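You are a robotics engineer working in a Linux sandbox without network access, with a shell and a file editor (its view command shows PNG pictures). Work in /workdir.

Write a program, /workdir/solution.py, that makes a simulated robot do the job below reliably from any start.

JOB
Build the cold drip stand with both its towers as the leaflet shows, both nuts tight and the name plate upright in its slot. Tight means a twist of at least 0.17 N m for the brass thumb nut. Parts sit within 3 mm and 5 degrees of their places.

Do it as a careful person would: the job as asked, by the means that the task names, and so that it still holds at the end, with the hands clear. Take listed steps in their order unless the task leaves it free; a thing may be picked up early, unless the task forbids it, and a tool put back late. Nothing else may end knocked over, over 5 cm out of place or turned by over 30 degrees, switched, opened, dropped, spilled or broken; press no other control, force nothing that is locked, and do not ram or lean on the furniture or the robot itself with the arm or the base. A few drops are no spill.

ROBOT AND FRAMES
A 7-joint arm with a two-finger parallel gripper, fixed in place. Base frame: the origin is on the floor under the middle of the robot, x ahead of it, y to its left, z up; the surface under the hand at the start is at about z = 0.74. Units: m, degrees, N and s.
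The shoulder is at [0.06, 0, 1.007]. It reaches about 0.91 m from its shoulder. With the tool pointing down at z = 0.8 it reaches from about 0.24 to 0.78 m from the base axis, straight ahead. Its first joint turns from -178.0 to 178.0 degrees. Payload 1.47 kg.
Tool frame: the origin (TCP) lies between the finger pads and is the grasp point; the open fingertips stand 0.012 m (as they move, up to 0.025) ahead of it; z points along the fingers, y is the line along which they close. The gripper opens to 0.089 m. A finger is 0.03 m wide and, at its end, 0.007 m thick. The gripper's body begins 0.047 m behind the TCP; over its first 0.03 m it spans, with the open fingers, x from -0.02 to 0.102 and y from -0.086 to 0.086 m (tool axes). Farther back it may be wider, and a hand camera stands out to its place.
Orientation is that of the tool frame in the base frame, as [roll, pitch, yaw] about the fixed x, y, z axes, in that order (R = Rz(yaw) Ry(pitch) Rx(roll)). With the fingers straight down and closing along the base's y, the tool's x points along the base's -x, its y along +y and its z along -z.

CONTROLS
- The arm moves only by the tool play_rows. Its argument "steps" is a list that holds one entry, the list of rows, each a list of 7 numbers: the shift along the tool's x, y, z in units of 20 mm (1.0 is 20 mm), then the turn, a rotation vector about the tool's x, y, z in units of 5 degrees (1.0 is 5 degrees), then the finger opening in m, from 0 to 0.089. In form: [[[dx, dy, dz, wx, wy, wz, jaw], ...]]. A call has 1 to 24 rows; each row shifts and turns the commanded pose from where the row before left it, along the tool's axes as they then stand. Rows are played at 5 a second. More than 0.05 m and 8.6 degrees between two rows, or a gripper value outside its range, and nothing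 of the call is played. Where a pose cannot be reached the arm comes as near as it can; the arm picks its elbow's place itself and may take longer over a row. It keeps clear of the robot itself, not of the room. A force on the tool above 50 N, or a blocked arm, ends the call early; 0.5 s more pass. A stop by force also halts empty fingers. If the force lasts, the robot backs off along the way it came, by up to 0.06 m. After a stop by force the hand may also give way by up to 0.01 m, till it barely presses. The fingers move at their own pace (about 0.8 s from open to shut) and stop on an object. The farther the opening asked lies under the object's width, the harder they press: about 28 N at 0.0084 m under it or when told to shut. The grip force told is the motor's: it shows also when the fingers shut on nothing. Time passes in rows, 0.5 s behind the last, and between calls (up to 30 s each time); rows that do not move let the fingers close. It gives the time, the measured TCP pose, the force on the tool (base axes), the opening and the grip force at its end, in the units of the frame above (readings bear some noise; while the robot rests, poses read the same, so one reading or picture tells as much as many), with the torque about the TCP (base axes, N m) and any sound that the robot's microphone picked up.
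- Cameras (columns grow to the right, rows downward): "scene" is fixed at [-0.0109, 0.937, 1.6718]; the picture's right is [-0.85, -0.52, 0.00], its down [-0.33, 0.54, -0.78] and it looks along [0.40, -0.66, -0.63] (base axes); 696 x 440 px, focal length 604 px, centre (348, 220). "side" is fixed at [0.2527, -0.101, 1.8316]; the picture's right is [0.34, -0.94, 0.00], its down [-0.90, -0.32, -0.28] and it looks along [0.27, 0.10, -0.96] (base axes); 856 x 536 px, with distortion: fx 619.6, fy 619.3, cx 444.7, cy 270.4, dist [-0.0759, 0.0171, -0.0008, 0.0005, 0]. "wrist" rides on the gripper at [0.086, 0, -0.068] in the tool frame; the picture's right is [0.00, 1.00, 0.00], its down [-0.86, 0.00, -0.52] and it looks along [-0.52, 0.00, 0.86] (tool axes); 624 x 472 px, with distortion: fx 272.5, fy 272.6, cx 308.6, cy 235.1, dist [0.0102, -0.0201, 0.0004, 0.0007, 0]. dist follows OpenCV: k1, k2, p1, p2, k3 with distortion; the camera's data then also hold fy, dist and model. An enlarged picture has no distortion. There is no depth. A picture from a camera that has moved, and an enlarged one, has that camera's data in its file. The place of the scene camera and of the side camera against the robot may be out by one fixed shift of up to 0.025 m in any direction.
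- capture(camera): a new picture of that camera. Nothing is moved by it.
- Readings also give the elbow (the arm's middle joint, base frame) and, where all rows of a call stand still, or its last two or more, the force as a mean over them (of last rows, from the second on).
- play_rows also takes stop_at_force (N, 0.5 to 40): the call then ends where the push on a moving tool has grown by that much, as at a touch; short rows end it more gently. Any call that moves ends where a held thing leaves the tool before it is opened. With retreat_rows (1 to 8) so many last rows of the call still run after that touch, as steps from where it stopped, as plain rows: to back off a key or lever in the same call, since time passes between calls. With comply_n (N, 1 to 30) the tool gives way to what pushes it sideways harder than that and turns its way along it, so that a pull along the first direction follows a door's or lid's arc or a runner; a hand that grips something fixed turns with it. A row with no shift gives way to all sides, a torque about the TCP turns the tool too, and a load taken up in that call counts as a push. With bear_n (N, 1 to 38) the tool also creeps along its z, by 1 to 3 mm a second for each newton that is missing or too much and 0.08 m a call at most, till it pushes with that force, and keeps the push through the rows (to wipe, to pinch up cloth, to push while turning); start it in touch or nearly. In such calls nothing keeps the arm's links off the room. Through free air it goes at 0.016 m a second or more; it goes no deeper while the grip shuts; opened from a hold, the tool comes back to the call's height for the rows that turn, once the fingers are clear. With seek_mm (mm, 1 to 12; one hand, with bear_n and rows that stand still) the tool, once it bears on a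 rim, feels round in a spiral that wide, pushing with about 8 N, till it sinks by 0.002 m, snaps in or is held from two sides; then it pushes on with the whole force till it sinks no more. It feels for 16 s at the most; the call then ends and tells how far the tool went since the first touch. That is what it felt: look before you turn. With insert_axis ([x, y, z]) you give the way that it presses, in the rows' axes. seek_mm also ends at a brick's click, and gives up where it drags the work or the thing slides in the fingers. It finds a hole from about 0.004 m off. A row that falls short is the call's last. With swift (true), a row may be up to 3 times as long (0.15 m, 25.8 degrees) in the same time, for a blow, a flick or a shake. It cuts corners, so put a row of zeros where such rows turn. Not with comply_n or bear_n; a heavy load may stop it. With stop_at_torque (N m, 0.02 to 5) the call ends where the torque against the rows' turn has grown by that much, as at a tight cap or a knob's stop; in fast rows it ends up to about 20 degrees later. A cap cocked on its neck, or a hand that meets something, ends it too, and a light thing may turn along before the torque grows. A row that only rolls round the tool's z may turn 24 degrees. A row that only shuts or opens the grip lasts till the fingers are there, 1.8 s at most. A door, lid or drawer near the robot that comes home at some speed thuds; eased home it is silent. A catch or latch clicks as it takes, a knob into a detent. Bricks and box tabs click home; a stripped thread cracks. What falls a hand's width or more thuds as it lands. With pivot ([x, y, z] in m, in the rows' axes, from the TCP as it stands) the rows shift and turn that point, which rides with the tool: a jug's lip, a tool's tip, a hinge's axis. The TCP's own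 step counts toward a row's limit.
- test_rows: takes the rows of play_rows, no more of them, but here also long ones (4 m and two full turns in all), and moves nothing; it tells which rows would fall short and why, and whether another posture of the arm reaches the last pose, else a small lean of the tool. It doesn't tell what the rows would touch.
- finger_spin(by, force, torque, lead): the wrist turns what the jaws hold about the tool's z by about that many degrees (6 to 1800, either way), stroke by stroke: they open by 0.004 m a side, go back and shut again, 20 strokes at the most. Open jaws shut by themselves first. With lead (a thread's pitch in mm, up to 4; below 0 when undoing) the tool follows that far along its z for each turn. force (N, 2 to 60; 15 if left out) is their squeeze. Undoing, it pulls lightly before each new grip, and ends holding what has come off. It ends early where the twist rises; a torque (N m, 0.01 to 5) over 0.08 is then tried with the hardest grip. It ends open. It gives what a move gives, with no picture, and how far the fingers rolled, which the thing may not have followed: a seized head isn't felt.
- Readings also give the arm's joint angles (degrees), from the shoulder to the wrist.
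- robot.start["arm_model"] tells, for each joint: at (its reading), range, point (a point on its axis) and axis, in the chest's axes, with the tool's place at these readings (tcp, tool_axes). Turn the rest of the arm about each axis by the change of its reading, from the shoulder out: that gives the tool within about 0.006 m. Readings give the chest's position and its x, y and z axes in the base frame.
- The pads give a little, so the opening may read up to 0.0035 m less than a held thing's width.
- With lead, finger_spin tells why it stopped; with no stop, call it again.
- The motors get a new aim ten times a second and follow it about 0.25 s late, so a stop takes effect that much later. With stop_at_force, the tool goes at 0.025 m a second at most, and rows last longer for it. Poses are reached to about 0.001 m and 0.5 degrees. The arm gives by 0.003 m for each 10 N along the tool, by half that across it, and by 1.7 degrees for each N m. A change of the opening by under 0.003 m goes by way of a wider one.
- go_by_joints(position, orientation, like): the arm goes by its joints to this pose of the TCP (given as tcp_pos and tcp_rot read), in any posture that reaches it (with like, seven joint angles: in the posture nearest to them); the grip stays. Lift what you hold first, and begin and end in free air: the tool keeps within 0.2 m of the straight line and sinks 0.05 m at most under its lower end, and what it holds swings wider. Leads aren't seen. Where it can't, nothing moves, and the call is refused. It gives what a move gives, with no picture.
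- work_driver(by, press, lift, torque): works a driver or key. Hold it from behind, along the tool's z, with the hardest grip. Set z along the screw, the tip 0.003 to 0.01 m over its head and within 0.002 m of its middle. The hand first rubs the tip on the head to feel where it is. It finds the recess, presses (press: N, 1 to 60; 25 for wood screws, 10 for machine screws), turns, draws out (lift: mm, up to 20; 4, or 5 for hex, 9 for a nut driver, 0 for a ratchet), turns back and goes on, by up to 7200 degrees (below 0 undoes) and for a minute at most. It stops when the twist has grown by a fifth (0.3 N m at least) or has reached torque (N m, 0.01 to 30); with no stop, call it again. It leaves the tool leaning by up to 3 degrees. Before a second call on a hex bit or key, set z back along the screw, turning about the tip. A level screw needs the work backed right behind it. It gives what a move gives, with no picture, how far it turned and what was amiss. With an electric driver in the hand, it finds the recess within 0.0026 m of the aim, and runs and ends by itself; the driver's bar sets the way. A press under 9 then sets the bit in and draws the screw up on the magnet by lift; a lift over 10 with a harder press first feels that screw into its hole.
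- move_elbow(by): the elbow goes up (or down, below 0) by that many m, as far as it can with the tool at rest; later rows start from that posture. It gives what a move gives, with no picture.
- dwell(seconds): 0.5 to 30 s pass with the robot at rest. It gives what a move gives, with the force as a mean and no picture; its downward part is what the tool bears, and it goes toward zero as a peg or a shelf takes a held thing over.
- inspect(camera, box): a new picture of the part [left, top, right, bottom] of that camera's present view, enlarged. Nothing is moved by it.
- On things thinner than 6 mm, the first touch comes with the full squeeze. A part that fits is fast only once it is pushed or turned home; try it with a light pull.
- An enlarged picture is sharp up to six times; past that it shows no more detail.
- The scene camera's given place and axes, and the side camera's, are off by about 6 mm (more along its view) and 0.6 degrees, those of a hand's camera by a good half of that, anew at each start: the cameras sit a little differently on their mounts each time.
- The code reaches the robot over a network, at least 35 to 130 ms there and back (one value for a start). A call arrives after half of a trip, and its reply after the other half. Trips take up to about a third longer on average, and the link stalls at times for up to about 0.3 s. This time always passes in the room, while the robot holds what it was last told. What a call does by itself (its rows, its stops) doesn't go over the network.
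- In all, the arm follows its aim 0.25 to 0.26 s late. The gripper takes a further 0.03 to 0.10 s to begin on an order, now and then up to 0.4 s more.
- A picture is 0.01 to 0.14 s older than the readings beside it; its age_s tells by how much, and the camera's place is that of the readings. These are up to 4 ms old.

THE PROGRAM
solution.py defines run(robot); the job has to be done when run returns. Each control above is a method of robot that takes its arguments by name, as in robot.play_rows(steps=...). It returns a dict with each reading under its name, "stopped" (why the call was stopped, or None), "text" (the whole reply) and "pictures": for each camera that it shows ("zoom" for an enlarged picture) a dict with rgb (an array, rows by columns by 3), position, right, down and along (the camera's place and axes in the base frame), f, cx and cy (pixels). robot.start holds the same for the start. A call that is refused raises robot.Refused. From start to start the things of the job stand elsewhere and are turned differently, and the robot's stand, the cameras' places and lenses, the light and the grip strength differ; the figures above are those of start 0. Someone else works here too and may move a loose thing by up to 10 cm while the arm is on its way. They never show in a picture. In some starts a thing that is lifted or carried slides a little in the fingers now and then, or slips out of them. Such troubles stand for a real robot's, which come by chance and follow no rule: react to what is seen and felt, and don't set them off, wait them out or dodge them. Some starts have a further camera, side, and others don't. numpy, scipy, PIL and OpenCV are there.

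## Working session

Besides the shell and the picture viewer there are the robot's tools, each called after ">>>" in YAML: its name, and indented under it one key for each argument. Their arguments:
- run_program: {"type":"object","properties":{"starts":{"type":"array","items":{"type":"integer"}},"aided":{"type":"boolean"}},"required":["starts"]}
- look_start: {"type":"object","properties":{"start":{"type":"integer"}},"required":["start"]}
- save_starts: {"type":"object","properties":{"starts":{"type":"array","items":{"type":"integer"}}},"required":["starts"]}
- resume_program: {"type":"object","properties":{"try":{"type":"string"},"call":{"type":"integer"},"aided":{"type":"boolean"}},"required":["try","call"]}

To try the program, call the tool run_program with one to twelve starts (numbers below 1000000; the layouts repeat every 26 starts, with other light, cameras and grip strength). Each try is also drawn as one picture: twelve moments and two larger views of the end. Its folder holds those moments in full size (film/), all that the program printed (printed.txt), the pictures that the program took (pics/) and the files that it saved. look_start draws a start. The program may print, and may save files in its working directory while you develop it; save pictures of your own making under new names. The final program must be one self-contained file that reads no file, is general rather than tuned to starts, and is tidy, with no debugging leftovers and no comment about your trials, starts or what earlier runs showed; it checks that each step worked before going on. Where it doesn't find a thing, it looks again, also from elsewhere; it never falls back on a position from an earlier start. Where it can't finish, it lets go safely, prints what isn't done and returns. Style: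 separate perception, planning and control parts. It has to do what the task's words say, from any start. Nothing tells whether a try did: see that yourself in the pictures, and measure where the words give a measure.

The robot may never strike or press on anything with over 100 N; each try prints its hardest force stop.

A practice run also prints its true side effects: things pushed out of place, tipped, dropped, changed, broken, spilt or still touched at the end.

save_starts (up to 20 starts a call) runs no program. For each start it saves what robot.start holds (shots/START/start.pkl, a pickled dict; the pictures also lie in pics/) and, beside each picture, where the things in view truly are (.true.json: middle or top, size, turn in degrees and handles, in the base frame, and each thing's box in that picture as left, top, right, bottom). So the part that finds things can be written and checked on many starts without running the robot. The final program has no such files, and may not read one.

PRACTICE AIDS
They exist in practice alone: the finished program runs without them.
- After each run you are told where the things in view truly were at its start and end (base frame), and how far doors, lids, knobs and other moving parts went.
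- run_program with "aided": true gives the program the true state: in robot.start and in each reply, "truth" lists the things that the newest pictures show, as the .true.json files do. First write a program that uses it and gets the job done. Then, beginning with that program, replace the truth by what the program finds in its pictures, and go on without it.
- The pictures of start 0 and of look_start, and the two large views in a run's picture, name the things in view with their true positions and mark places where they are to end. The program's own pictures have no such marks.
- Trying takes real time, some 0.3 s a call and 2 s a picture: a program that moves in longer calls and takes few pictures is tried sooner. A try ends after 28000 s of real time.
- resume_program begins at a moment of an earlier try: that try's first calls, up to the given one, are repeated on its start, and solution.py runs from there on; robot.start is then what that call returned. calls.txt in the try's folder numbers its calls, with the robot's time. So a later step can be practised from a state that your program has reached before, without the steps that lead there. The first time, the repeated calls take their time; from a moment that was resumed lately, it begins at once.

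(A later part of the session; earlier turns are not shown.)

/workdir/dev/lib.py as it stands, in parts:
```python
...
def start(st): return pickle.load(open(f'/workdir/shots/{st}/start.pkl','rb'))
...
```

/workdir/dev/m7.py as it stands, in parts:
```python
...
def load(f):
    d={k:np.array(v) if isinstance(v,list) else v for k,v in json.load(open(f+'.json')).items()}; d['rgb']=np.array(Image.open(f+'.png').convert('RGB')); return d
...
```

```bash
cd /workdir; cat src/c_planning.py; cat src/d_control.py
```

```text
# ======================================================================================
# Planning
# ======================================================================================

FINGER_PLAY = 0.016     # by how much the fingers open wider than a part to take it
RELEASE_PLAY = 0.012    # and to let it go
LOOK_AHEAD = 0.040      # from the TCP down to a part's top when it is looked at
GRASP_GAP, TRAVEL_GAP = 0.005, 0.020
NEAREST, FARTHEST = 0.16, UPPER_ARM + FOREARM - 0.010
LEAFLET_SURFACE = np.array([(x, *(share * np.array(LEAFLET_TOP)))
                            for x in spaced(-LEAFLET_HALF_WIDTH, LEAFLET_HALF_WIDTH, 0.012)
                            for share in spaced(0, 1, 0.04)])


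def polar(pose):
    """Distance and bearing of the tool from the shoulder, its yaw against that bearing, and its lean."""
    x, y = pose[:2, 3] - SHOULDER[:2]
    bearing = np.degrees(np.arctan2(y, x))
    yaw = np.degrees(np.arctan2(pose[1, 1], pose[0, 1])) + 90
    return np.array([np.hypot(x, y), bearing, wrapped(yaw - bearing), np.degrees(np.arctan2(pose[2, 0], -pose[2, 2]))])


def from_polar(distance, bearing, twist, lean, z):
    x, y = SHOULDER[:2] + distance * np.array([np.cos(np.radians(bearing)), np.sin(np.radians(bearing))])
    return tool_pose((x, y, z), bearing + twist, lean)


def arm_joints(tool):
    """Flange, wrist and elbow for a pose of the tool, with the elbow straight up."""
    axis = tool[:3, 2]
    flange = tool[:3, 3] - WRIST_BACK * axis
    wrist, forearm = flange, (flange - SHOULDER) * (1, 1, 0)
    for _ in range(3):
        aside = forearm - (forearm @ axis) * axis
        wrist = flange - WRIST_ASIDE * aside / np.linalg.norm(aside)
        span = wrist - SHOULDER
        level, length = np.hypot(*span[:2]), np.linalg.norm(span)
        outward = np.array([span[0], span[1], 0]) / level
        bend = np.arccos(np.clip((UPPER_ARM ** 2 + length ** 2 - FOREARM ** 2) / (2 * UPPER_ARM * length), -1, 1))
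        rise = np.arctan2(span[2], level) + bend
        elbow = SHOULDER + UPPER_ARM * (np.cos(rise) * outward + np.sin(rise) * UP)
        slope = np.arctan2(wrist[2] - elbow[2], (wrist - elbow) @ outward) - FOREARM_KINK
        forearm = np.cos(slope) * outward + np.sin(slope) * UP
    return flange, wrist, elbow


def in_reach(tool):
    wrist = arm_joints(tool)[1]
    return np.linalg.norm(wrist - SHOULDER) < FARTHEST and np.linalg.norm((wrist - SHOULDER)[:2]) > NEAREST - WRIST_ASIDE


@dataclass
class Hand:
    """The fingers' opening and, if they hold one, the part's kind and its pose in the tool frame."""
    opening: float
    kind: Kind = None
    hold: np.ndarray = None


class Room:
    """All that the arm has to keep clear of, as points."""

    def __init__(self, scene):
        rods = np.concatenate([lattice([x], [y], spaced(0, ROD_TOP, 0.006)) for x, y in RODS])
        self.points = np.concatenate(
            [carried(scene.leaflet, LEAFLET_SURFACE), carried(scene.stand, rods)]
            + [carried(part.pose, part.kind.surface) for part in scene.fixed_parts() + scene.loose]
        ).astype(np.float32)

    def gap(self, tool, hand):
        """The least distance of hand, arm and held part from the room, less what each must keep extra."""
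        local = (self.points - tool[:3, 3].astype(np.float32)) @ tool[:3, :3].astype(np.float32)
        local = local[(np.abs(local) < (0.18, 0.14, 0.22)).all(1)]
        mirrored = np.abs(local) * (0, 1, 0) + local * (1, 0, 1)
        gaps = [self.box_gap(mirrored, finger_boxes(hand.opening)), self.box_gap(mirrored, PALM_BOXES) - 0.004]
        if hand.kind is not None and len(local):
            z = carried(np.linalg.inv(hand.hold), local)[:, 2]
            level = np.maximum(Part(hand.kind, hand.hold).gap_to(local), 0)
            gaps.append(np.hypot(level, np.maximum(0, np.maximum(-z, z - hand.kind.height))).min())
        flange, wrist, elbow = arm_joints(tool)
        high = self.points[self.points[:, 2] > min(wrist[2], tool[2, 3] - 0.17 * tool[2, 2]) - 0.1]
        for start, end, radius in ((tool[:3, 3] - 0.17 * tool[:3, 2], flange, 0.050), (flange, wrist, 0.060),
                                   (wrist, elbow, 0.065)):
            share = np.clip((high - start) @ (end - start) / np.sum((end - start) ** 2), 0, 1)
            gaps.append(np.linalg.norm(high - start - share[:, None] * (end - start), axis=1).min(initial=1) - radius)
        return min(gaps)

    @staticmethod
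    def box_gap(points, boxes):
        outside = np.maximum(np.maximum(boxes[:, 0] - points[:, None], points[:, None] - boxes[:, 1]), 0)
        return np.sqrt(np.einsum("ijk,ijk->ij", outside, outside).min(initial=1))

    def shaft_gap(self, tool, hand, height, least):
        """The least gap on the way straight down to a pose; the search ends once it is under least."""
        gap = np.inf
        for rise in spaced(0, height, 0.03):
            pose = raised(tool, rise)
            gap = min(gap, self.gap(pose, hand) if in_reach(pose) else -1)
            if gap < least:
                break
        return gap


@dataclass
class Grasp:
    yaw: float
    lean: float
    width: float
    bite: float

    @property
    def opening(self):
        return min(WIDEST, self.width + FINGER_PLAY)

    def tool(self, part):
        """With a lean, the part's axis passes toward the pads' lower corner."""
        pose, lean = tool_pose((0, 0, 0), self.yaw, self.lean), np.radians(self.lean)
        tip = fingertip(self.width)
        on_axis = carried(pose, (-PAD_HALF_WIDTH * np.clip(self.lean / 50, -1, 1), 0, tip))
        drop = tip * np.cos(lean) + PAD_HALF_WIDTH * abs(np.sin(lean))
        return shifted(pose, part.pose[:3, 3] + (-on_axis[0], -on_axis[1], part.kind.height - self.bite + drop))

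    def hold(self, part, tool):
        """The part's pose in the tool frame once the fingers have centred it."""
        turn = yaw_of(tool) - yaw_of(part.pose)
        square = turn if part.kind.is_round else (turn + 45) % 90 - 45
        hold = np.linalg.inv(tool) @ part.pose @ frame(yaw=square)
        return shifted(hold, (0, -carried(hold, (0, 0, part.kind.height - self.bite / 2))[1], 0))

    def look_rise(self):
        return self.bite + LOOK_AHEAD - fingertip(self.width)


def upright_grasps(part):
    kind, bearing = part.kind, polar(part.pose)[1]
    yaws = bearing + spaced(-160, 160, 10) if kind.is_round else yaw_of(part.pose) + np.array([0, 180])
    return [Grasp(yaw, 0, kind.width, kind.bite) for yaw in yaws if abs(wrapped(yaw - bearing)) <= 160]


def leaning_grasps(part):
    """Grasps that only serve to move a part on the table. A long part turns into line as it is gripped."""
    kind, bearing = part.kind, polar(part.pose)[1]
    if kind.is_round:
        ways = [(bearing + twist, kind.width) for twist in spaced(-150, 150, 15)]
    else:
        sides = [(0, kind.width), (180, kind.width), (90, kind.size[0]), (270, kind.size[0])]
        ways = [(yaw_of(part.pose) + turn, width) for turn, width in sides if width < WIDEST - 0.012]
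    return [Grasp(yaw, lean, width, kind.deep_bite) for lean in (0, 10, -10, 20, -20, 30, -30, 38, 44, 50, 55)
            for yaw, width in ways if abs(wrapped(yaw - bearing)) <= (160 if lean <= 38 else 30)]


def best_grasp(scene, part, grasps, twist=0.0):
    """The grasp with most room, least lean and least turning of the wrist; None if none is clear."""
    room, best, least_cost = Room(scene.without(part)), None, np.inf
    for grasp in grasps:
        tool = grasp.tool(part)
        cost = abs(grasp.lean) / 15 + abs(polar(tool)[2] - twist) / 120
        if cost < least_cost:
            gap = room.shaft_gap(tool, Hand(grasp.opening), grasp.look_rise() + 0.02, GRASP_GAP)
            cost += 200 * max(0.0, 0.022 - gap)
            if gap >= GRASP_GAP and cost < least_cost:
                best, least_cost = grasp, cost
    return best


def scene_at_turn(scene, kind):
    """The scene as it will be when the second part of a kind is fetched."""
    earlier = LEAFLET_ORDER[:LEAFLET_ORDER.index(kind)]
    built = [(other, seat) for other in earlier for seat in other.seats]
    built += [(kind, seat) for seat in kind.seats if len(kind.seats) > 1]
    return replace(scene, built=built, loose=[part for part in scene.loose if part.kind not in earlier])


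def will_be_shut_in(scene, part):
    """Whether the growing stand will stand in the way of picking the part up."""
    if scene.base().gap_to(part.pose[:3, 3]) > 0.22 and polar(part.pose)[0] < polar(scene.stand)[0]:
        return False
    later = scene_at_turn(scene, part.kind)
    if best_grasp(later, part, upright_grasps(part)) is not None:
        return False
    bare = replace(later, built=[])
    now, then = (best_grasp(state, part, leaning_grasps(part)) for state in (bare, later))
    return now is not None and (then is None or then != now)


def free_spot(scene, part, grasp):
    """The tool pose at which a part can be set down so that it can be picked from above in its turn."""
    others, tool = scene.without(part), grasp.tool(part)
    hand = Hand(grasp.opening, part.kind, np.linalg.inv(tool) @ part.pose)
    half = np.array(scene.table_size) / 2
    spots = carried(scene.table, lattice(spaced(-half[0], half[0], 0.02), spaced(-half[1], half[1], 0.02), [0]))
    distances = np.linalg.norm(spots[:, :2] - SHOULDER[:2], axis=1)
    space = np.min([other.gap_to(spots) for other in others.loose + [scene.base()]], 0) - part.kind.size[0] / 2
    usable = scene.on_table(spots, part.kind.size[0] / 2 + 0.04) & (distances > 0.28) & (distances < 0.68) & (space > 0.02)
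    costs = np.linalg.norm(spots - part.pose[:3, 3], axis=1) + 6 * np.maximum(0, 0.055 - space)
    room, later = Room(others), scene_at_turn(others, part.kind)
    for spot in spots[usable][np.argsort(costs[usable])]:
        turn = polar(frame(spot))[1] - polar(part.pose)[1]
        moved = Part(part.kind, frame(spot, yaw_of(part.pose) + turn))
        release = moved.pose @ np.linalg.inv(hand.hold)
        if (room.shaft_gap(release, hand, 0.09, 0.012) >= 0.012
                and all(best_grasp(state, moved, upright_grasps(moved)) for state in (later, others))):
            return release
    return None


def blocker_of(scene, part):
    """A neighbour that can be moved and without which the part can be gripped, or None."""
    for other in sorted(scene.without(part).loose, key=lambda other: apart(other.pose, part.pose))[:8]:
        if (best_grasp(scene.without(other), part, leaning_grasps(part))
                and best_grasp(scene, other, leaning_grasps(other))):
            return other
    return None


def placement(scene, seat, hand, twist):
    """The tool pose that brings the held part to its seat, with the fingers closing across the stand."""
    beside = [part for part in scene.fixed_parts()[1:] if apart(part.pose, seat) > 0.001] + scene.loose
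    room = Room(replace(scene, built=[], loose=beside))

    def cost(tool):
        gap = room.gap(tool, Hand(hand.kind.width + RELEASE_PLAY))
        return 400 * max(0.0, 0.012 - gap) + abs(polar(tool)[2] - twist) / 120 + 9 * (abs(polar(tool)[2]) > 160)

    return min((seat @ frame(yaw=turn) @ np.linalg.inv(hand.hold) for turn in (0, 180)), key=cost)


def travel_floor(scene, hand):
    """The height of the TCP at which hand and held part pass over every loose part, wherever it is."""
    tallest = max([part.kind.height for part in scene.loose] + [CARAFE.height if hand.kind is None else 0])
    hang = fingertip(0.02) + (0 if hand.kind is None else hand.kind.height - hand.kind.bite)
    return TABLE_Z + tallest + TRAVEL_GAP + hang


def route(room, start, goal, hand, floor):
    """Legs of poses from start to goal: up, round the shoulder over all that is in the way, and down.

    Between the first leg and the last the TCP stays above the floor. Without a room, that is all.
    """
    first, last = polar(start), polar(goal)
    change = np.abs(last - first)
    level = np.hypot(change[0], np.radians(change[1]) * max(first[0], last[0]))
    count = int(max(level / 0.025, (change[1] + change[2]) / 8, change[3] / 4)) + 2
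    stations = np.linspace(first, last, count)
    needed = np.full(count, max(floor, min(start[2, 3], goal[2, 3])))
    needed[0], needed[-1] = max(needed[0], start[2, 3]), max(needed[-1], goal[2, 3])
    cleared = {}

    def pose_at(index, z):
        distance, *rest = stations[index]
        while distance > 0.4 and not in_reach(from_polar(distance, *rest, z)):
            distance -= 0.004
        return from_polar(distance, *rest, z)

    def is_clear(index, z):
        if (index, z) not in cleared:
            cleared[index, z] = room is None or room.gap(pose_at(index, z), hand) >= TRAVEL_GAP
        return cleared[index, z]

    for _ in range(60):
        heights = ndimage.maximum_filter1d(needed, 3)
        heights = np.minimum(np.maximum.accumulate(heights), np.maximum.accumulate(heights[::-1])[::-1])
        heights = (heights - 0.03 * np.abs(np.arange(count)[:, None] - np.arange(count))).max(1)
        low = np.array([not is_clear(index, z) for index, z in enumerate(heights)])
        if not low.any():
            poses = [pose_at(index, z) for index, z in enumerate(heights)]
            return [start, poses[0]], poses, [poses[-1], goal]
        needed[low] = heights[low] + 0.01
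    return None


def survey_poses(scene, offset):
    """Poses from which the hand camera sees the whole table, shifted along it by the offset."""
    length = scene.table_size[0]
    along = np.array([-1, -1 / 3, 1 / 3, 1]) * length / 3 + offset
    spots = [(x, -0.18) for x in along] + [(x, 0.08) for x in along[::-1]]
    poses = []
    for spot in spots:
        distance, bearing = polar(scene.table @ frame((*spot, 0)))[:2]
        reachable = np.clip(distance, 0.42, 0.76)
        lean = 15 + np.degrees(np.arctan2(distance - reachable, 0.43))
        poses.append(from_polar(reachable, bearing, 0, lean, TABLE_Z + 0.43) @ frame(-CAMERA_AT))
    return poses


def calibration_poses(stand):
    """Close views of the stand's base from three sides."""
    distance, bearing = polar(stand)[:2]
    return [from_polar(distance, bearing, twist, 0, TABLE_Z + 0.20) for twist in (-90, 0, 90)]


# ======================================================================================
# Control
# ======================================================================================

SURVEY_BOX, CLOSE_BOX = [104, 0, 520, 314], [130, 125, 490, 397]
SQUEEZE = 0.012         # by how much the opening asked lies under a held part's width
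NUT_PITCH_MM, NUT_TORQUE = 1.0, 0.22


class Mishap(Exception):
    """A step didn't work, but may if it is tried again."""


class Unfinished(Exception):
    """The job can't be finished."""


def line(start, goal, step=0.04, turn_step=8.0):
    """Evenly spaced poses after the start, up to the goal."""
    shift = goal[:3, 3] - start[:3, 3]
    turn = Rotation.from_matrix(start[:3, :3].T @ goal[:3, :3]).as_rotvec(degrees=True)
    count = int(max(np.linalg.norm(shift) / step, np.linalg.norm(turn) / turn_step)) + 1
    poses = [shifted(start, shift * (i + 1) / count) for i in range(count)]
    for i, pose in enumerate(poses):
        pose[:3, :3] = start[:3, :3] @ Rotation.from_rotvec(turn * (i + 1) / count, degrees=True).as_matrix()
    return poses


class Aim:
    """A Kalman filter for the robot's commanded pose: rows shift it, and readings scatter about it."""
    SCATTER = np.diag([0.001] * 3 + [0.004] * 3) ** 2

    def __init__(self, pose):
        self.pose, self.doubt = pose, 2 * self.SCATTER

    def follow(self, goal, measured):
        x, y, z = goal[:3, 3] - self.pose[:3, 3]
        lever = np.eye(6)
        lever[:3, 3:] = [[0, z, -y], [-z, 0, x], [y, -x, 0]]
        doubt = lever @ self.doubt @ lever.T + 0.02 * self.SCATTER
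        gain = doubt @ np.linalg.inv(doubt + self.SCATTER)
        error = gain @ np.r_[measured[:3, 3] - goal[:3, 3],
                             Rotation.from_matrix(measured[:3, :3] @ goal[:3, :3].T).as_rotvec()]
        self.pose, self.doubt = shifted(goal, error[:3]), doubt - gain @ doubt
        self.pose[:3, :3] = Rotation.from_rotvec(error[3:]).as_matrix() @ goal[:3, :3]

    def halt(self, measured):
        """Takes the measured position as the commanded one, as after a stop on a straight way."""
        self.pose = shifted(self.pose, measured[:3, 3] - self.pose[:3, 3])
        self.doubt[:3, :3] += self.SCATTER[:3, :3]


class Arm:
    def __init__(self, robot):
        self.robot, self.mount = robot, Mount()
        self.hand, self.jaw = Hand(WIDEST), WIDEST
        self.read(robot.start)
        self.aim = Aim(self.pose)

    def read(self, reply):
        self.reply, self.opening = reply, reply["gripper_width"]
        self.pose = frame(reply["tcp_pos"], *reply["tcp_rot"][::-1])

    def look(self, box):
        picture = self.robot.inspect(camera="wrist", box=box)["pictures"]["zoom"]
        dev_shot(self, picture)  # DEV
        return View(picture, self.pose, self.opening, self.mount)

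    def play(self, poses, **options):
        """Moves through the poses, and tells whether the last was reached without a stop."""
        for first in range(0, len(poses), 24):
            batch = poses[first:first + 24]
            steps = [np.linalg.inv(a) @ b for a, b in zip([self.aim.pose] + batch, batch)]
            rows = [np.r_[step[:3, 3] / 0.02, Rotation.from_matrix(step[:3, :3]).as_rotvec(degrees=True) / 5,
                          self.jaw].tolist() for step in steps]
            self.read(self.robot.play_rows(steps=[rows], **options))
            dev_move(self, batch, options)  # DEV
            if self.reply["stopped"] or np.linalg.norm(self.pose[:3, 3] - batch[-1][:3, 3]) > 0.008:
                if "stop_at_force" in options:
                    self.aim.halt(self.pose)
                else:
                    self.aim = Aim(self.pose)
                return False
            if first + 24 < len(poses):
                self.aim.pose = batch[-1]
            else:
                self.aim.follow(batch[-1], self.pose)
        return True

    def travel(self, legs):
        """Moves along the legs, with a short rest after each so that no corner is cut."""
        poses = []
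        for leg in legs:
            if len(leg) > 2 or not np.allclose(leg[0], leg[1], atol=0.001):
                poses += [pose for a, b in zip(leg, leg[1:]) for pose in line(a, b)] + [leg[-1]]
        arrived = self.play(poses or [legs[-1][-1]])
        self.check_hold()
        if not arrived:
            raise Mishap(f"the arm didn't get where it was going ({self.reply['stopped']})")

    def rise(self, height):
        goal = raised(self.aim.pose, height)
        self.play(line(self.aim.pose, goal, 0.015) + [goal])

    def trim(self, goal):
        """Goes to a goal nearby, and takes out what the reading shows of its level error."""
        for _ in range(4):
            self.play(line(self.aim.pose, goal, 0.008))
            if apart(self.pose, goal) < 0.0006:
                break
            self.aim.halt(self.pose)

    def feel_toward(self, goal, force):
        """Goes straight to the goal, and tells whether something was touched before it."""
        return not self.play(line(self.aim.pose, goal, 0.005), stop_at_force=force)

    def elbow_has_strayed(self):
        return abs(self.reply["joint angles"][2]) > 30

    def straighten_elbow(self):
        joints, (_, bearing, twist, _) = self.reply["joint angles"], polar(self.pose)
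        self.read(self.robot.go_by_joints(position=self.reply["tcp_pos"], orientation=self.reply["tcp_rot"],
                                          like=[bearing, joints[1], 0, joints[3], 0, joints[5], -twist]))
        print('    straighten', joints, self.reply['joint angles'], self.reply['t'])  # DEV
        self.aim = Aim(self.pose)

    def set_jaw(self, opening):
        self.jaw = float(np.clip(opening, 0, WIDEST))
        self.play([self.aim.pose])

    def grip(self, width):
        """Shuts the fingers, and tells whether they hold something of that width."""
        self.set_jaw(width - SQUEEZE)
        return -0.004 < self.opening - width < 0.003

    def release(self, opening):
        self.hand = Hand(min(opening, WIDEST))
        self.set_jaw(opening)

    def check_hold(self):
        if self.hand.kind is not None and self.opening < self.jaw + 0.003:
            name, self.hand = self.hand.kind.name, Hand(self.jaw)
            raise Mishap(f"the {name} slipped out of the fingers")

    def spin_nut(self):
        """Runs the held nut down its thread until the twist rises. The fingers end open."""
        self.hand = Hand(NUT.width + RELEASE_PLAY)
        self.jaw = self.hand.opening
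        for _ in range(4):
            self.read(self.robot.finger_spin(by=1800, force=15, torque=NUT_TORQUE, lead=NUT_PITCH_MM))
            print('    spin', self.reply['fingers rolled'], self.reply['tcp_pos'], self.reply['tcp_rot'], self.reply['stopped'], self.reply['t'])  # DEV
            if self.reply["stopped"]:
                break
        self.aim = Aim(self.pose)

    def twist_nut(self):
        """Turns the gripped nut in small steps until it is tight, and gives the twist that it took."""
        twists = []
        for _ in range(40):
            self.play([self.aim.pose @ frame(yaw=1.5)])
            twists.append(self.reply["moment"][2])
            if len(twists) >= 3 and np.mean(twists[-3:]) >= NUT_TORQUE:
                break
        print('    twists', twists)  # DEV
        return np.convolve(twists, np.ones(3) / 3, "valid").max()
```

```bash
cd /workdir; cat src/e_job.py; cat dev/hooks.py; cat build.py; cat dev/lib.py; cat dev/ed.py
```

```text
# ======================================================================================
# The job
# ======================================================================================

SURVEY_OFFSETS = (0.0, 0.10, -0.10)
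SURVEY_OFFSETS = (0.0,)  # DEV
DEV_SKIP = True  # DEV
STACKED = (BASKET, DISC, VALVE, TANK, LID)
HOVER = 0.022           # from a held part's foot down to what it goes into, while it is looked at
SEARCH = np.r_[np.zeros((2, 3)), ring_points(0.0013, 0, 4), ring_points(0.0026, 0, 8)]
PLACE_TOLERANCE, TILT_TOLERANCE, TIGHT = 0.003, 5.0, 0.17
ATTEMPTS = 6


class Job:
    def __init__(self, robot):
        self.arm = Arm(robot)
        self.scene = Scene(*find_table(robot.start["pictures"]["scene"]))
        self.steps = [(kind, seat) for kind in LEAFLET_ORDER for seat in kind.seats]
        self.off_centre = {}    # for each seat, the shift of its topmost part

    def left_to_do(self):
        return [step for step in self.steps if step not in self.scene.built]

    def go_to(self, goal, floor=None):
        scene, arm = self.scene, self.arm
        if arm.hand.kind is None and arm.elbow_has_strayed():
            distance, bearing, twist, _ = polar(arm.pose)
            self.follow_route(from_polar(np.clip(distance, 0.4, 0.5), bearing, twist, 0, TABLE_Z + 0.40), floor)
            arm.straighten_elbow()
        self.follow_route(goal, floor)

    def follow_route(self, goal, floor):
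        scene, arm = self.scene, self.arm
        if scene.stand is None:
            legs = route(None, arm.aim.pose, goal, arm.hand, TABLE_Z + 0.34)
        else:
            legs = route(Room(scene), arm.aim.pose, goal, arm.hand, floor or travel_floor(scene, arm.hand))
        if legs is None:
            raise Mishap("there is no clear way for the arm")
        arm.travel(legs)

    # ---- Looking round

    def views_from(self, poses, box):
        self.arm.release(WIDEST)
        views = []
        for pose in poses:
            self.go_to(pose, TABLE_Z + 0.19)
            views.append(self.arm.look(box))
        return views

    def map_of(self, views):
        for view in views:
            view.hide_leaflet(self.scene.leaflet)
        return TableMap(views, self.scene.table, self.scene.table_size)

    def explore(self):
        """Finds leaflet, stand and parts, and calibrates the hand camera."""
        scene, views = self.scene, []
        for offset in SURVEY_OFFSETS:
            views += self.views_from(survey_poses(scene, offset), SURVEY_BOX)
            scene.leaflet = TableMap(views, scene.table, scene.table_size).leaflet()
            scene.stand = None if scene.leaflet is None else find_stand(self.map_of(views))
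            if scene.stand is not None:
                break
        else:
            raise Unfinished("the stand's base wasn't found")
        scene.stand = calibrate(views, self.arm.mount, scene.stand)
        close_views = self.views_from(calibration_poses(scene.stand), SURVEY_BOX)
        scene.stand = calibrate(views + close_views, self.arm.mount, scene.stand)
        print('stand', scene.stand[:2, 3] * 1000, yaw_of(scene.stand), 'mount', self.arm.mount.error * 1000)  # DEV
        self.take_stock(views)

    def take_stock(self, views=None):
        """Finds the loose parts, with further rounds of views while any is missing."""
        wanted = [kind for kind, _ in self.left_to_do()]
        views = views or []
        for offset in SURVEY_OFFSETS:
            if offset or not views:
                views = views + self.views_from(survey_poses(self.scene, offset), SURVEY_BOX)
            self.scene.loose = find_parts(self.map_of(views), self.scene, wanted)
            print('stock', len(self.scene.loose), 'of', len(wanted), [(p.kind.name, (p.pose[:2, 3] * 1000).round().tolist()) for p in self.scene.loose])  # DEV
            if len(self.scene.loose) == len(wanted):
                break

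    # ---- Picking and setting down

    def approach(self, part, grasp):
        """Brings the open fingers over a part and finds its exact pose."""
        arm = self.arm
        arm.jaw = arm.hand.opening = grasp.opening
        self.go_to(raised(grasp.tool(part), grasp.look_rise()))
        pose = locate(arm.look(CLOSE_BOX), part)
        if pose is None:
            raise Mishap(f"the {part.kind.name} isn't where it was")
        if not part.kind.is_round:
            grasp.yaw += wrapped(yaw_of(pose) - yaw_of(part.pose))
        part.pose = pose

    def pick(self, part, grasp):
        arm, kind = self.arm, part.kind
        self.approach(part, grasp)
        tool = grasp.tool(part)
        arm.play(line(arm.aim.pose, raised(tool, grasp.bite + 0.006), 0.01))
        if arm.feel_toward(tool, 6) and arm.pose[2, 3] > tool[2, 3] + 0.002:
            raise Mishap(f"the fingers met something beside the {kind.name}")
        if not arm.grip(grasp.width):
            raise Mishap(f"the fingers didn't get hold of the {kind.name}")
        self.scene.loose.remove(part)
        arm.hand = Hand(grasp.width, kind, grasp.hold(part, arm.pose))
        arm.rise(grasp.look_rise())
        arm.check_hold()

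    def move_aside(self, part, grasp):
        """Sets a part down on a free spot where it can be picked from above."""
        print('  move aside', part.kind.name, (part.pose[:2, 3] * 1000).round(), grasp)  # DEV
        arm, spot = self.arm, free_spot(self.scene, part, grasp)
        if spot is None:
            raise Unfinished(f"there is no free spot for the {part.kind.name}")
        self.pick(part, grasp)
        self.go_to(raised(spot, 0.025))
        arm.feel_toward(raised(spot, -0.004), 4)
        arm.check_hold()
        part.pose = standing(arm.pose @ arm.hand.hold)
        arm.release(grasp.opening)
        self.scene.loose.append(part)
        arm.rise(grasp.look_rise())

    def clear_the_way(self):
        """Moves the parts that the growing stand would shut in."""
        for part in list(self.scene.loose):
            if will_be_shut_in(self.scene, part):
                grasp = best_grasp(self.scene, part, leaning_grasps(part))
                if grasp is not None:
                    self.move_aside(part, grasp)

    def fetch(self, kind, seat):
        """Picks a part of the kind from above, after moving it or a neighbour if need be."""
        scene = self.scene
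        for _ in range(4):
            parts = sorted((part for part in scene.loose if part.kind is kind), key=lambda part: apart(part.pose, seat))
            if not parts:
                raise Mishap(f"no {kind.name} was found")
            for part in parts:
                grasp = best_grasp(scene, part, upright_grasps(part), polar(self.arm.pose)[2])
                if grasp is not None:
                    return self.pick(part, grasp)
            part = parts[0] if best_grasp(scene, parts[0], leaning_grasps(parts[0])) else blocker_of(scene, parts[0])
            if part is None:
                break
            self.move_aside(part, best_grasp(scene, part, leaning_grasps(part)))
        raise Mishap(f"the {kind.name} can't be reached")

    # ---- Building

    def insert(self, seat, off_centre):
        """Lowers the held part by touch until it sits, a nut on its thread and a disc over its ledge."""
        arm, kind = self.arm, self.arm.hand.kind
        tool = placement(self.scene, raised(seat, kind.let_go), arm.hand, polar(arm.pose)[2])
        rest = standing(tool @ arm.hand.hold, seat[2, 3] + kind.let_go)
        entry = kind.entry - kind.seat - kind.let_go
        self.go_to(raised(tool, entry + HOVER))
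        arm.hand.hold = hold_in(arm.look(CLOSE_BOX), kind, arm.hand.hold)
        tool, short = rest @ np.linalg.inv(arm.hand.hold), entry
        for offset in SEARCH:
            arm.trim(shifted(tool, off_centre + offset + (0, 0, short + 0.003)))
            short = self.lower(rest)
            if short < 0.0025:
                break
        else:
            arm.rise(entry + HOVER - short)
            raise Mishap(f"the {kind.name} doesn't go into its place")
        if kind.seats is not RODS and kind is not DISC and apart(arm.pose, tool) > 0.0008:
            arm.feel_toward(raised(tool, short + 0.001), 3)
            self.lower(rest)

    def lower(self, rest):
        """Lowers the held part as long as it gives way, and tells how far it stays over the rest pose."""
        arm, kind = self.arm, self.arm.hand.kind
        short = (arm.pose @ arm.hand.hold)[2, 3] - rest[2, 3]
        while True:
            beyond = 0 if kind is DISC else 0.004
            touched = arm.feel_toward(raised(arm.aim.pose, -short - beyond), 10 if kind is COLUMN else 5)
            arm.check_hold()
            before, short = short, (arm.pose @ arm.hand.hold)[2, 3] - rest[2, 3]
            print('    short %.1f' % (short * 1000), touched, ((arm.pose @ arm.hand.hold - rest)[:2, 3] * 1000).round(1))  # DEV
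            if short < 0.0025 or before - short < 0.007:
                return short

    def tighten(self, seat):
        arm = self.arm
        arm.spin_nut()
        for _ in range(3):
            grasp = Grasp(polar(seat)[1] + 30, 0, NUT.width, NUT.bite)
            tool = grasp.tool(Part(NUT, seat))
            arm.play(line(arm.aim.pose, raised(tool, 0.003), 0.01))
            arm.feel_toward(tool, 6)
            taken = arm.twist_nut() if arm.grip(NUT.width) else 0.0
            arm.release(NUT.width + RELEASE_PLAY)
            if taken > TIGHT + 0.02:
                return
        raise Mishap("the thumb nut doesn't get tight")

    def install(self, kind, seat):
        arm, pose = self.arm, self.scene.seat_pose(kind, seat)
        self.fetch(kind, pose)
        self.insert(pose, self.off_centre.get(seat, np.zeros(3)) * (1 if kind is DISC else 0.5 * (kind in STACKED)))
        if kind is NUT and not DEV_SKIP:  # DEV
          if kind is NUT:
            self.tighten(pose)
        else:
            arm.release(kind.width + RELEASE_PLAY)
        arm.rise(pose[2, 3] + kind.height + LOOK_AHEAD - arm.aim.pose[2, 3])
        found = pose_near(arm.look(CLOSE_BOX), kind, pose)
        if found is not None and kind is not DISC:
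            self.off_centre[seat] = (found - pose)[:3, 3] * (1, 1, 0)
        self.scene.built.append((kind, seat))

    def put_back(self):
        """Sets the held part down on a free spot."""
        arm = self.arm
        kind = arm.hand.kind
        part = Part(kind, standing(arm.pose @ arm.hand.hold))
        spot = free_spot(self.scene, part, Grasp(yaw_of(arm.pose), 0, kind.width, kind.bite))
        self.go_to(raised(spot, 0.025))
        arm.feel_toward(raised(spot, -0.004), 4)
        part.pose = standing(arm.pose @ arm.hand.hold)
        arm.release(kind.width + FINGER_PLAY)
        self.scene.loose.append(part)
        arm.rise(0.05)

    def recover(self, mishap):
        print(f"Looking again: {mishap}.")
        arm = self.arm
        if arm.hand.kind is not None:
            return self.put_back()
        arm.look(SURVEY_BOX)  # DEV
        arm.release(arm.opening + RELEASE_PLAY)
        arm.rise(0.05)
        self.take_stock()

    def build(self):
        if not dev_restore(self):  # DEV
          self.explore()
        for kind, seat in self.left_to_do():
            dev_save(self, kind)  # DEV
            for attempt in range(ATTEMPTS):
                try:
                    if not self.scene.built:
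                        self.clear_the_way()
                    self.install(kind, seat)
                    break
                except Mishap as mishap:
                    if attempt >= 1 and self.arm.hand.kind is None and not any(p.kind is kind for p in self.scene.loose):  # DEV
                        print('SKIPPED', kind.name); self.scene.built.append((kind, seat)); break  # DEV
                    if attempt == ATTEMPTS - 1:
                        raise
                    self.recover(mishap)

    def withdraw(self):
        distance, bearing = polar(self.scene.table)[:2]
        self.go_to(from_polar(0.33, bearing, 0, 0, TABLE_Z + 0.38))


def run(robot):
    job = Job(robot)
    try:
        job.build()
    except (Mishap, Unfinished, robot.Refused) as reason:
        print(f"Stopped: {reason}.")
    job.withdraw()
    if job.left_to_do():
        print("Not done:", ", ".join(kind.name for kind, _ in job.left_to_do()))
    else:
        print("The stand is built.")
    print('\n' * 1000)  # DEV

import pickle, time
np.set_printoptions(suppress=True, precision=2, linewidth=200)
DEV_SHOTS, DEV_CALLS, DEV_STATE = [], [0], None
def dev_shot(arm, picture):
    import sys
    DEV_CALLS[0] += 1
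    DEV_SHOTS.append(dict({k: v for k, v in picture.items() if k != 'rgb'}, tool=arm.pose, width=arm.opening, t=arm.reply['t'], mount=arm.mount.error.copy(),
                          tag=sys._getframe(2).f_code.co_name, kind=arm.hand.kind and arm.hand.kind.name, hold=arm.hand.hold,
                          png=cv2.imencode('.png', picture['rgb'][..., ::-1])[1]))
    with open('shots.pk', 'ab') as f: pickle.dump(DEV_SHOTS.pop(), f)
    print('   shot', DEV_CALLS[0] - 1)
def dev_move(arm, batch, options):
    import sys
    r = arm.reply
    print('   %-11s t%.0f n%d' % (sys._getframe(2).f_code.co_name, r['t'], len(batch)), (arm.pose[:3, 3] * 1000).round(1), 'err', ((arm.pose[:3, 3] - batch[-1][:3, 3]) * 1000).round(1),
          'F', r['ft_force'], 'w %.1f/%.0f' % (r['gripper_width'] * 1000, r['grip_force']), 'J3 %.0f J7 %.0f' % (r['joint angles'][2], r['joint angles'][6]), (r['stopped'] or '')[:70], r.get('sound') or '')
def dev_save(job, kind):
    s = job.scene; n = len(s.built)
    print('== step', n, kind.name, 't', job.arm.reply['t'], 'cpu %.0f' % time.process_time())
    pickle.dump(dict(table=s.table, size=s.table_size, stand=s.stand, leaflet=s.leaflet, loose=[(p.kind.name, p.pose) for p in s.loose], built=[(k.name, q) for k, q in s.built],
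                     mount=job.arm.mount.error, aim=job.arm.aim.pose, jaw=job.arm.jaw, t=job.arm.reply['t'], tool=job.arm.pose, reply={k: v for k, v in job.arm.reply.items() if k not in ('pictures', 'truth')}), open('state_%d.pkl' % n, 'wb'))
def dev_restore(job):
    if DEV_STATE is None: return False
    d = pickle.loads(DEV_STATE); K = {k.name: k for k in LEAFLET_ORDER}
    job.scene = Scene(d['table'], d['size'], d['stand'], d['leaflet'], [Part(K[n], p) for n, p in d['loose']], [(K[n], q) for n, q in d['built']])
    job.arm.mount.error = d['mount']; job.arm.aim = Aim(d['aim']); job.arm.jaw = d['jaw']; job.arm.hand = Hand(d['jaw'])
    return True
"""build.py | build.py dev [state=FILE] [extra=FILE]"""
import sys,glob,re
text=''.join(open(f).read() for f in sorted(glob.glob('/workdir/src/[a-e]_*.py')))
opt=dict(a.split('=') for a in sys.argv[2:])
if len(sys.argv)>1 and sys.argv[1]=='dev':
    text+=open('/workdir/dev/hooks.py').read()
    if 'state' in opt:
        text+='DEV_STATE = %r\n'%open(opt['state'],'rb').read()
        text=text.replace('''self.scene = Scene(*find_table(robot.start["pictures"]["scene"]))''','self.scene = None')
    if 'extra' in opt: text+=open(opt['extra']).read()
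else:
    text=''.join(l for l in text.splitlines(True) if not l.rstrip().endswith('# DEV'))
    text=text.replace('          self.explore()','        self.explore()')
compile(text,'solution.py','exec')
open('/workdir/solution.py','w').write(text)
import glob,pickle,json,time,sys
exec(''.join(open(f).read() for f in sorted(glob.glob('/workdir/src/[a-e]_*.py'))))
np.set_printoptions(suppress=True,precision=2,linewidth=190)
def mkview(s,mount):
    r=s['tcp_rot']; return View(s,frame(s['tcp_pos'],r[2],r[1],r[0]),s.get('width',.089),mount)
NAMES=dict(carafe=CARAFE,column=COLUMN,glass=GLASS,basket=BASKET,disc=DISC,valve=VALVE,tank=TANK,lid=LID)
def truth(st): return [(NAMES[t['name'].split()[-1]],frame((*t['centre'][:2],.74))) for t in json.load(open(f'/workdir/shots/{st%26}/pics/000_side.true.json'))['things']]
def start(st): return pickle.load(open(f'/workdir/shots/{st}/start.pkl','rb'))
def draw(view,rgb,items,scale=1):
    im=cv2.resize(rgb,None,fx=scale,fy=scale,interpolation=cv2.INTER_CUBIC) if scale!=1 else rgb.copy()
    for edges,pose,col in items:
        _,px,_,sh=view.trace(edges,pose)
        for u in px[sh]: cv2.circle(im,tuple(np.int32(((u+.5)*scale-.5)*16)),14,col,-1,cv2.LINE_AA,4)
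    return im
def sheet(ims,cols,name='a',w=None):
    w=w or ims[0].shape[1]; h=int(w*ims[0].shape[0]/ims[0].shape[1]); ims=[cv2.resize(i,(w,h),interpolation=cv2.INTER_AREA) for i in ims]
    ims+=[ims[0]*0]*(-len(ims)%cols)
    cv2.imwrite(f'/workdir/pics/{name}.png',np.vstack([np.hstack(ims[i:i+cols]) for i in range(0,len(ims),cols)])[...,::-1])
def shots(run):
    out=[]
    with open(f'/workdir/runs/{run}/shots.pk','rb') as f:
        while True:
            try: s=pickle.load(f)
            except EOFError: break
            s['rgb']=cv2.imdecode(s['png'],1)[...,::-1].copy(); out.append(s)
    return out
def vw(s,mount=None): return View(s,s['tool'],s['width'],mount or Mount(s['mount']))
KINDS={k.name:k for k in LEAFLET_ORDER}
def state(run,n):
    d=pickle.load(open(f'/workdir/runs/{run}/state_{n}.pkl','rb'))
    return Scene(d['table'], d['size'], d['stand'], d['leaflet'], [Part(KINDS[n], p) for n, p in d['loose']], [(KINDS[n], q) for n, q in d['built']])
FIX={'015_start1':[-1.87,2.7,1.48,-3.08,5.49,7.14,-2.02],'015_start3':[1.07,1.39,1.97,3.04,0.05,-0.7,-0.12],'015_start4':[1.42,0.1,-1.58,0.27,0.17,0.18,-1.03],'015_start5':[0.89,3.27,4.95,-0.06,-0.55,-1.06,-0.06],'015_start6':[-0.9,0.97,4.65,4.71,1.01,1.79,0.53],'015_start7':[2.83,-2.68,-4.19,-1.37,0.22,2.98,0.45]}
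import io,contextlib
def quiet(f,*a,**k):
    b=io.StringIO()
    with contextlib.redirect_stdout(b): r=f(*a,**k)
    return r,b.getvalue().strip()
class Ed:
    def __init__(s,f): s.f='/workdir/src/'+f; s.s=open(s.f).read()
    def rep(s,a,b):
        assert s.s.count(a)==1,(s.s.count(a),a)
        s.s=s.s.replace(a,b); open(s.f,'w').write(s.s)
    def between(s,a,b,new):
        i=s.s.index(a); j=s.s.index(b,i+1) if b else len(s.s)
        s.s=s.s[:i]+new+s.s[j:]; open(s.f,'w').write(s.s)
```

View /workdir/start0/pics/000_side.png

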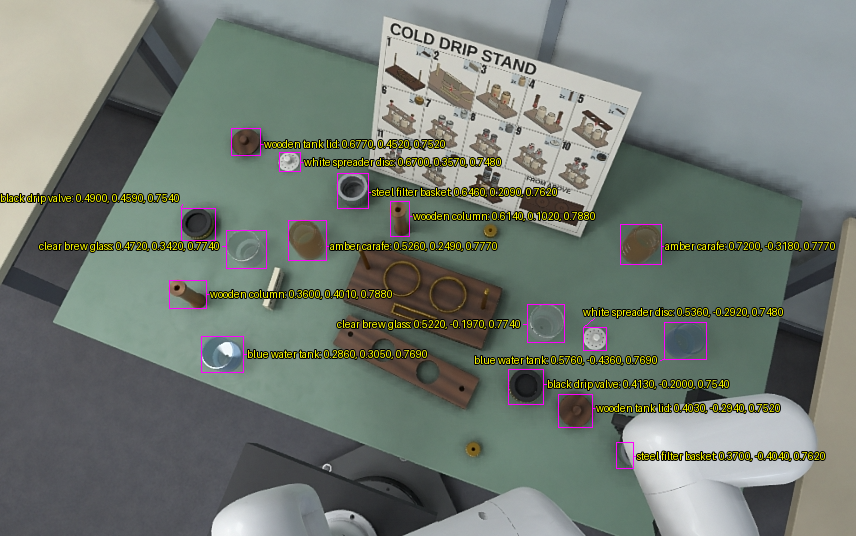

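```bash
cd /workdir; ls runs | tail -30; ls runs/015_start7 runs/015_start7/film; ls pics | head -80; cat dev/x5.py; cat dev/tab.py; cat dev/callno.py
```

```text
003_start0
004_start17
005_start0
006_start0
007_start0
008_start0
008_start1
008_start2
008_start3
008_start4
008_start5
010_start0
011_start0
012_start0
013_start0
013_start1
013_start2
014_start13
014_start2
015_start1
015_start3
015_start4
015_start5
015_start6
015_start7
016_start7
runs/015_start7:
calls.txt
film
film.png
pics
printed.txt
shots.pk
solution.py
state_0.pkl
state_1.pkl
state_10.pkl
state_11.pkl
state_12.pkl
state_13.pkl
state_14.pkl
state_15.pkl
state_16.pkl
state_17.pkl
state_18.pkl
state_19.pkl
state_2.pkl
state_3.pkl
state_4.pkl
state_5.pkl
state_6.pkl
state_7.pkl
state_8.pkl
state_9.pkl

runs/015_start7/film:
00_0s.png
01_28s.png
02_99s.png
03_119s.png
04_151s.png
05_194s.png
06_245s.png
07_311s.png
08_386s.png
09_454s.png
10_565s.png
11_669s.png
a.png
b.png
c.png
m_scene_0.png
m_scene_1.png
m_scene_2.png
m_side_0.png
m_side_1.png
m_side_2.png

def _trial(job, kind, seat_xy, trials):
    arm = job.arm; seat = job.scene.seat_pose(kind, seat_xy)
    job.fetch(kind, seat)
    tool = placement(job.scene, raised(seat, kind.let_go), arm.hand, polar(arm.pose)[2])
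    rest = standing(tool @ arm.hand.hold, seat[2, 3] + kind.let_go)
    entry = kind.entry - kind.seat - kind.let_go
    job.go_to(raised(tool, entry + HOVER))
    def measure():
        v = arm.look(CLOSE_BOX); st = job.scene.stand
        arm.hand.hold = hold_in(v, kind, arm.hand.hold)
        p = refine([v], SHELF.edges, lambda u: st @ frame((u[0], u[1], .12), u[2]), (.003, .003, 2), (.003, .002, .001, .0007))
        d = np.linalg.inv(st) @ p
        steps = spaced(-.006, .006, .0003); sh = lattice(steps, steps, [0]); a = agreement([v], circle(.0029, ROD_TOP), standing(seat), sh)
        print('X   shelf', (d[:2, 3] * 1000).round(1), '%.2f' % yaw_of(d), 'rod', (sh[a.argmax()] * 1000)[:2].round(1), '%.2f' % a.max())
        return sh[a.argmax()] if kind is NUT else np.zeros(3)
    def show(tag, t0):
        r = arm.reply
        print('X  ', tag, ((arm.pose @ arm.hand.hold - rest)[:3, 3] * 1000).round(1), 'tilt %.1f' % tilt_of(arm.pose), 'F', r['ft_force'], 'dt %.1f' % (r['t'] - t0), r['stopped'], r.get('sound'), {k: v for k, v in r.items() if k not in arm.keys0})
    arm.keys0 = set(arm.reply)
    c = measure()
    for method, off in trials:
        tool = rest @ np.linalg.inv(arm.hand.hold)
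        print('X', kind.name, method, off)
        arm.trim(shifted(tool, c + np.array([off[0], off[1], 0]) / 1000 + (0, 0, entry + 0.003)))
        t0 = arm.reply['t']; show('start', t0)
        if method == 'plain':
            arm.feel_toward(raised(arm.aim.pose, -entry - .007), 5); show('end', t0)
        elif method == 'seek':
            arm.play([arm.aim.pose] * 3, bear_n=8, seek_mm=4); show('end', t0)
        elif method == 'comply':
            arm.play([arm.aim.pose] * 15, bear_n=6, comply_n=1.5); show('end', t0)
        elif method == 'slide':
            arm.play(line(arm.aim.pose, raised(arm.aim.pose, -entry - .007), .001), comply_n=1.5, stop_at_force=8); show('end', t0)
        arm.aim = Aim(arm.pose)
        arm.rise(entry + HOVER - (arm.pose @ arm.hand.hold - rest)[2, 3])
        arm.check_hold()
        arm.play(line(arm.aim.pose, raised(tool, entry + HOVER)) * 1 + [raised(tool, entry + HOVER)])
        c = measure()
    return seat

def _build(job):
    dev_restore(job)
    T = [(m, o) for o in ((0, 0), (1, 0), (0, 2)) for m in ('seek', 'comply', 'slide', 'plain')] + [('seek', (-3, 0))]
    seat = _trial(job, NUT, RODS[0], T)
    job.insert(seat, np.zeros(3)); job.arm.release(.036); job.arm.rise(.05); job.scene.built.append((NUT, RODS[0]))
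    _trial(job, GLASS, TOWERS[1], T)
    job.arm.hand = Hand(.056)
Job.build = _build
Job.withdraw = lambda job: None
import sys,re
for run in sys.argv[1:]:
    print('####',run); line=''
    for l in open(f'/workdir/runs/{run}/printed.txt'):
        l=l.rstrip()
        if l.startswith('== step'):
            print(line); p=l.split(); line='%2s %-9s'%(p[2],l.split(' t ')[0].split()[-1])
        elif 'hold still' in l:
            m=re.search(r'still ([\d.-]+) \[(.*?)\] slid ([\d.-]+) \[(.*?)\]',l)
            line+=' H%s/%s[%s]'%(m[1][1:],m[3][1:],','.join(m[4].split()))
        elif 'short' in l and l.strip().startswith('short'): line+=' s'+l.split()[1]
        elif l.strip().startswith('seat'):
            m=re.search(r'\[(.*?)\] free \[(.*?)\] tilt (\S+) scores (\S+) (\S+)',l)
            line+=' => [%s] [%s] t%s %s %s'%(','.join(m[1].split()),','.join(m[2].split()),m[3],m[4],m[5])
        elif 'Looking' in l: line+=' !!'+l[15:]
        elif 'move aside' in l: line+=' (aside)'
        elif l.strip().startswith('locate'): line+=' L%s'%l.split('score ')[1].split()[0][1:]
        elif l.startswith('stand'): print(l)
    print(line)
import sys,pickle
run=sys.argv[1]
for n in sys.argv[2:]:
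    t=pickle.load(open(f'/workdir/runs/{run}/state_{n}.pkl','rb'))['t']
    print(n,t,[l.strip() for l in open(f'/workdir/runs/{run}/calls.txt') if l[0].isdigit() and abs(float(l.split()[1])-t)<.35])
```

```bash
cd /workdir; grep -h -A1 -E "spin|twists" runs/012_start0/printed.txt runs/013_start*/printed.txt runs/014_start*/printed.txt | cut -c1-260 | head -60; python3 - <<'E'
import pickle
d=pickle.load(open('/workdir/shots/0/start.pkl','rb'))
for j in d['arm_model']['joints'] if isinstance(d['arm_model'],dict) and 'joints' in d['arm_model'] else [d['arm_model']]: print(j)
E
```

```text
    spin 1130.0 [0.5167, 0.1281, 0.9022] [179.8, 0.5, -139.7] None 384.9
    spin 1031.0 [0.5162, 0.1287, 0.8991] [-179.5, 0.4, -47.5] the twist at the wrist rose to the torque asked for 459.9
   tighten     t463 n12 [516.9 128.  904.5] err [-0.  -0.1  0.6] F [-0.3, 0.1, 0.2] w 35.5/0 J3 10 J7 -29  
--
    twists [0.11, 0.15, 0.21, 0.25, 0.3]
   set_jaw     t470 n1 [516.5 128.2 900.4] err [-0.   0.1 -0.1] F [1.4, -0.3, -0.7] w 36.4/0 J3 10 J7 -22  
--
    spin 1150.0 [0.5167, -0.0879, 0.9008] [179.9, 0.3, -160.1] None 555.8
    spin 1044.0 [0.517, -0.0879, 0.897] [-179.8, 0.0, -77.3] the twist at the wrist rose to the torque asked for 639.4
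   tighten     t643 n13 [517.3 -87.8 903.9] err [ 0.1  0.1 -0. ] F [-0.8, 1.0, -0.6] w 36.3/0 J3 -5 J7 -31  
--
    twists [0.03, 0.08, 0.03, 0.17, 0.25, 0.28]
   set_jaw     t650 n1 [516.4 -88.  900.5] err [-0.5 -0.2 -0.6] F [-0.3, 0.0, -1.1] w 35.6/0 J3 -5 J7 -21  
{'at': [-48.7, -1.18, -1.37, 107.72, 0.02, 73.45, 129.86], 'range': [[-175.0, 175.0], [-116.0, 118.0], [-175.0, 175.0], [-3.0, 181.0], [-175.0, 175.0], [-95.0, 178.0], [-175.0, 175.0]], 'point': [[0.06, 0.0, 0.0], [0.06, 0.0, 0.0], [0.056, 0.0045, 0.2929], [0.0897, -0.0357, 0.294], [0.3146, -0.3044, 0.2708], [0.3146, -0.3044, 0.2708], [0.3634, -0.3627, 0.1738]], 'axis': [[0.0, 0.0, 1.0], [0.7513, 0.6599, 0.0], [-0.0136, 0.0155, 0.9998], [0.7669, 0.6418, 0.0005], [0.6153, -0.7351, -0.2846], [0.767, 0.6417, 0.0008], [0.0008, 0.0003, -1.0]], 'slides': [False, False, False, False, False, False, False], 'tcp': [0.3636, -0.3626, 0.024], 'tool_axes': [[-1.0, -0.0009, -0.0008], [-0.0009, 1.0, 0.0003], [0.0008, 0.0003, -1.0]]}
```

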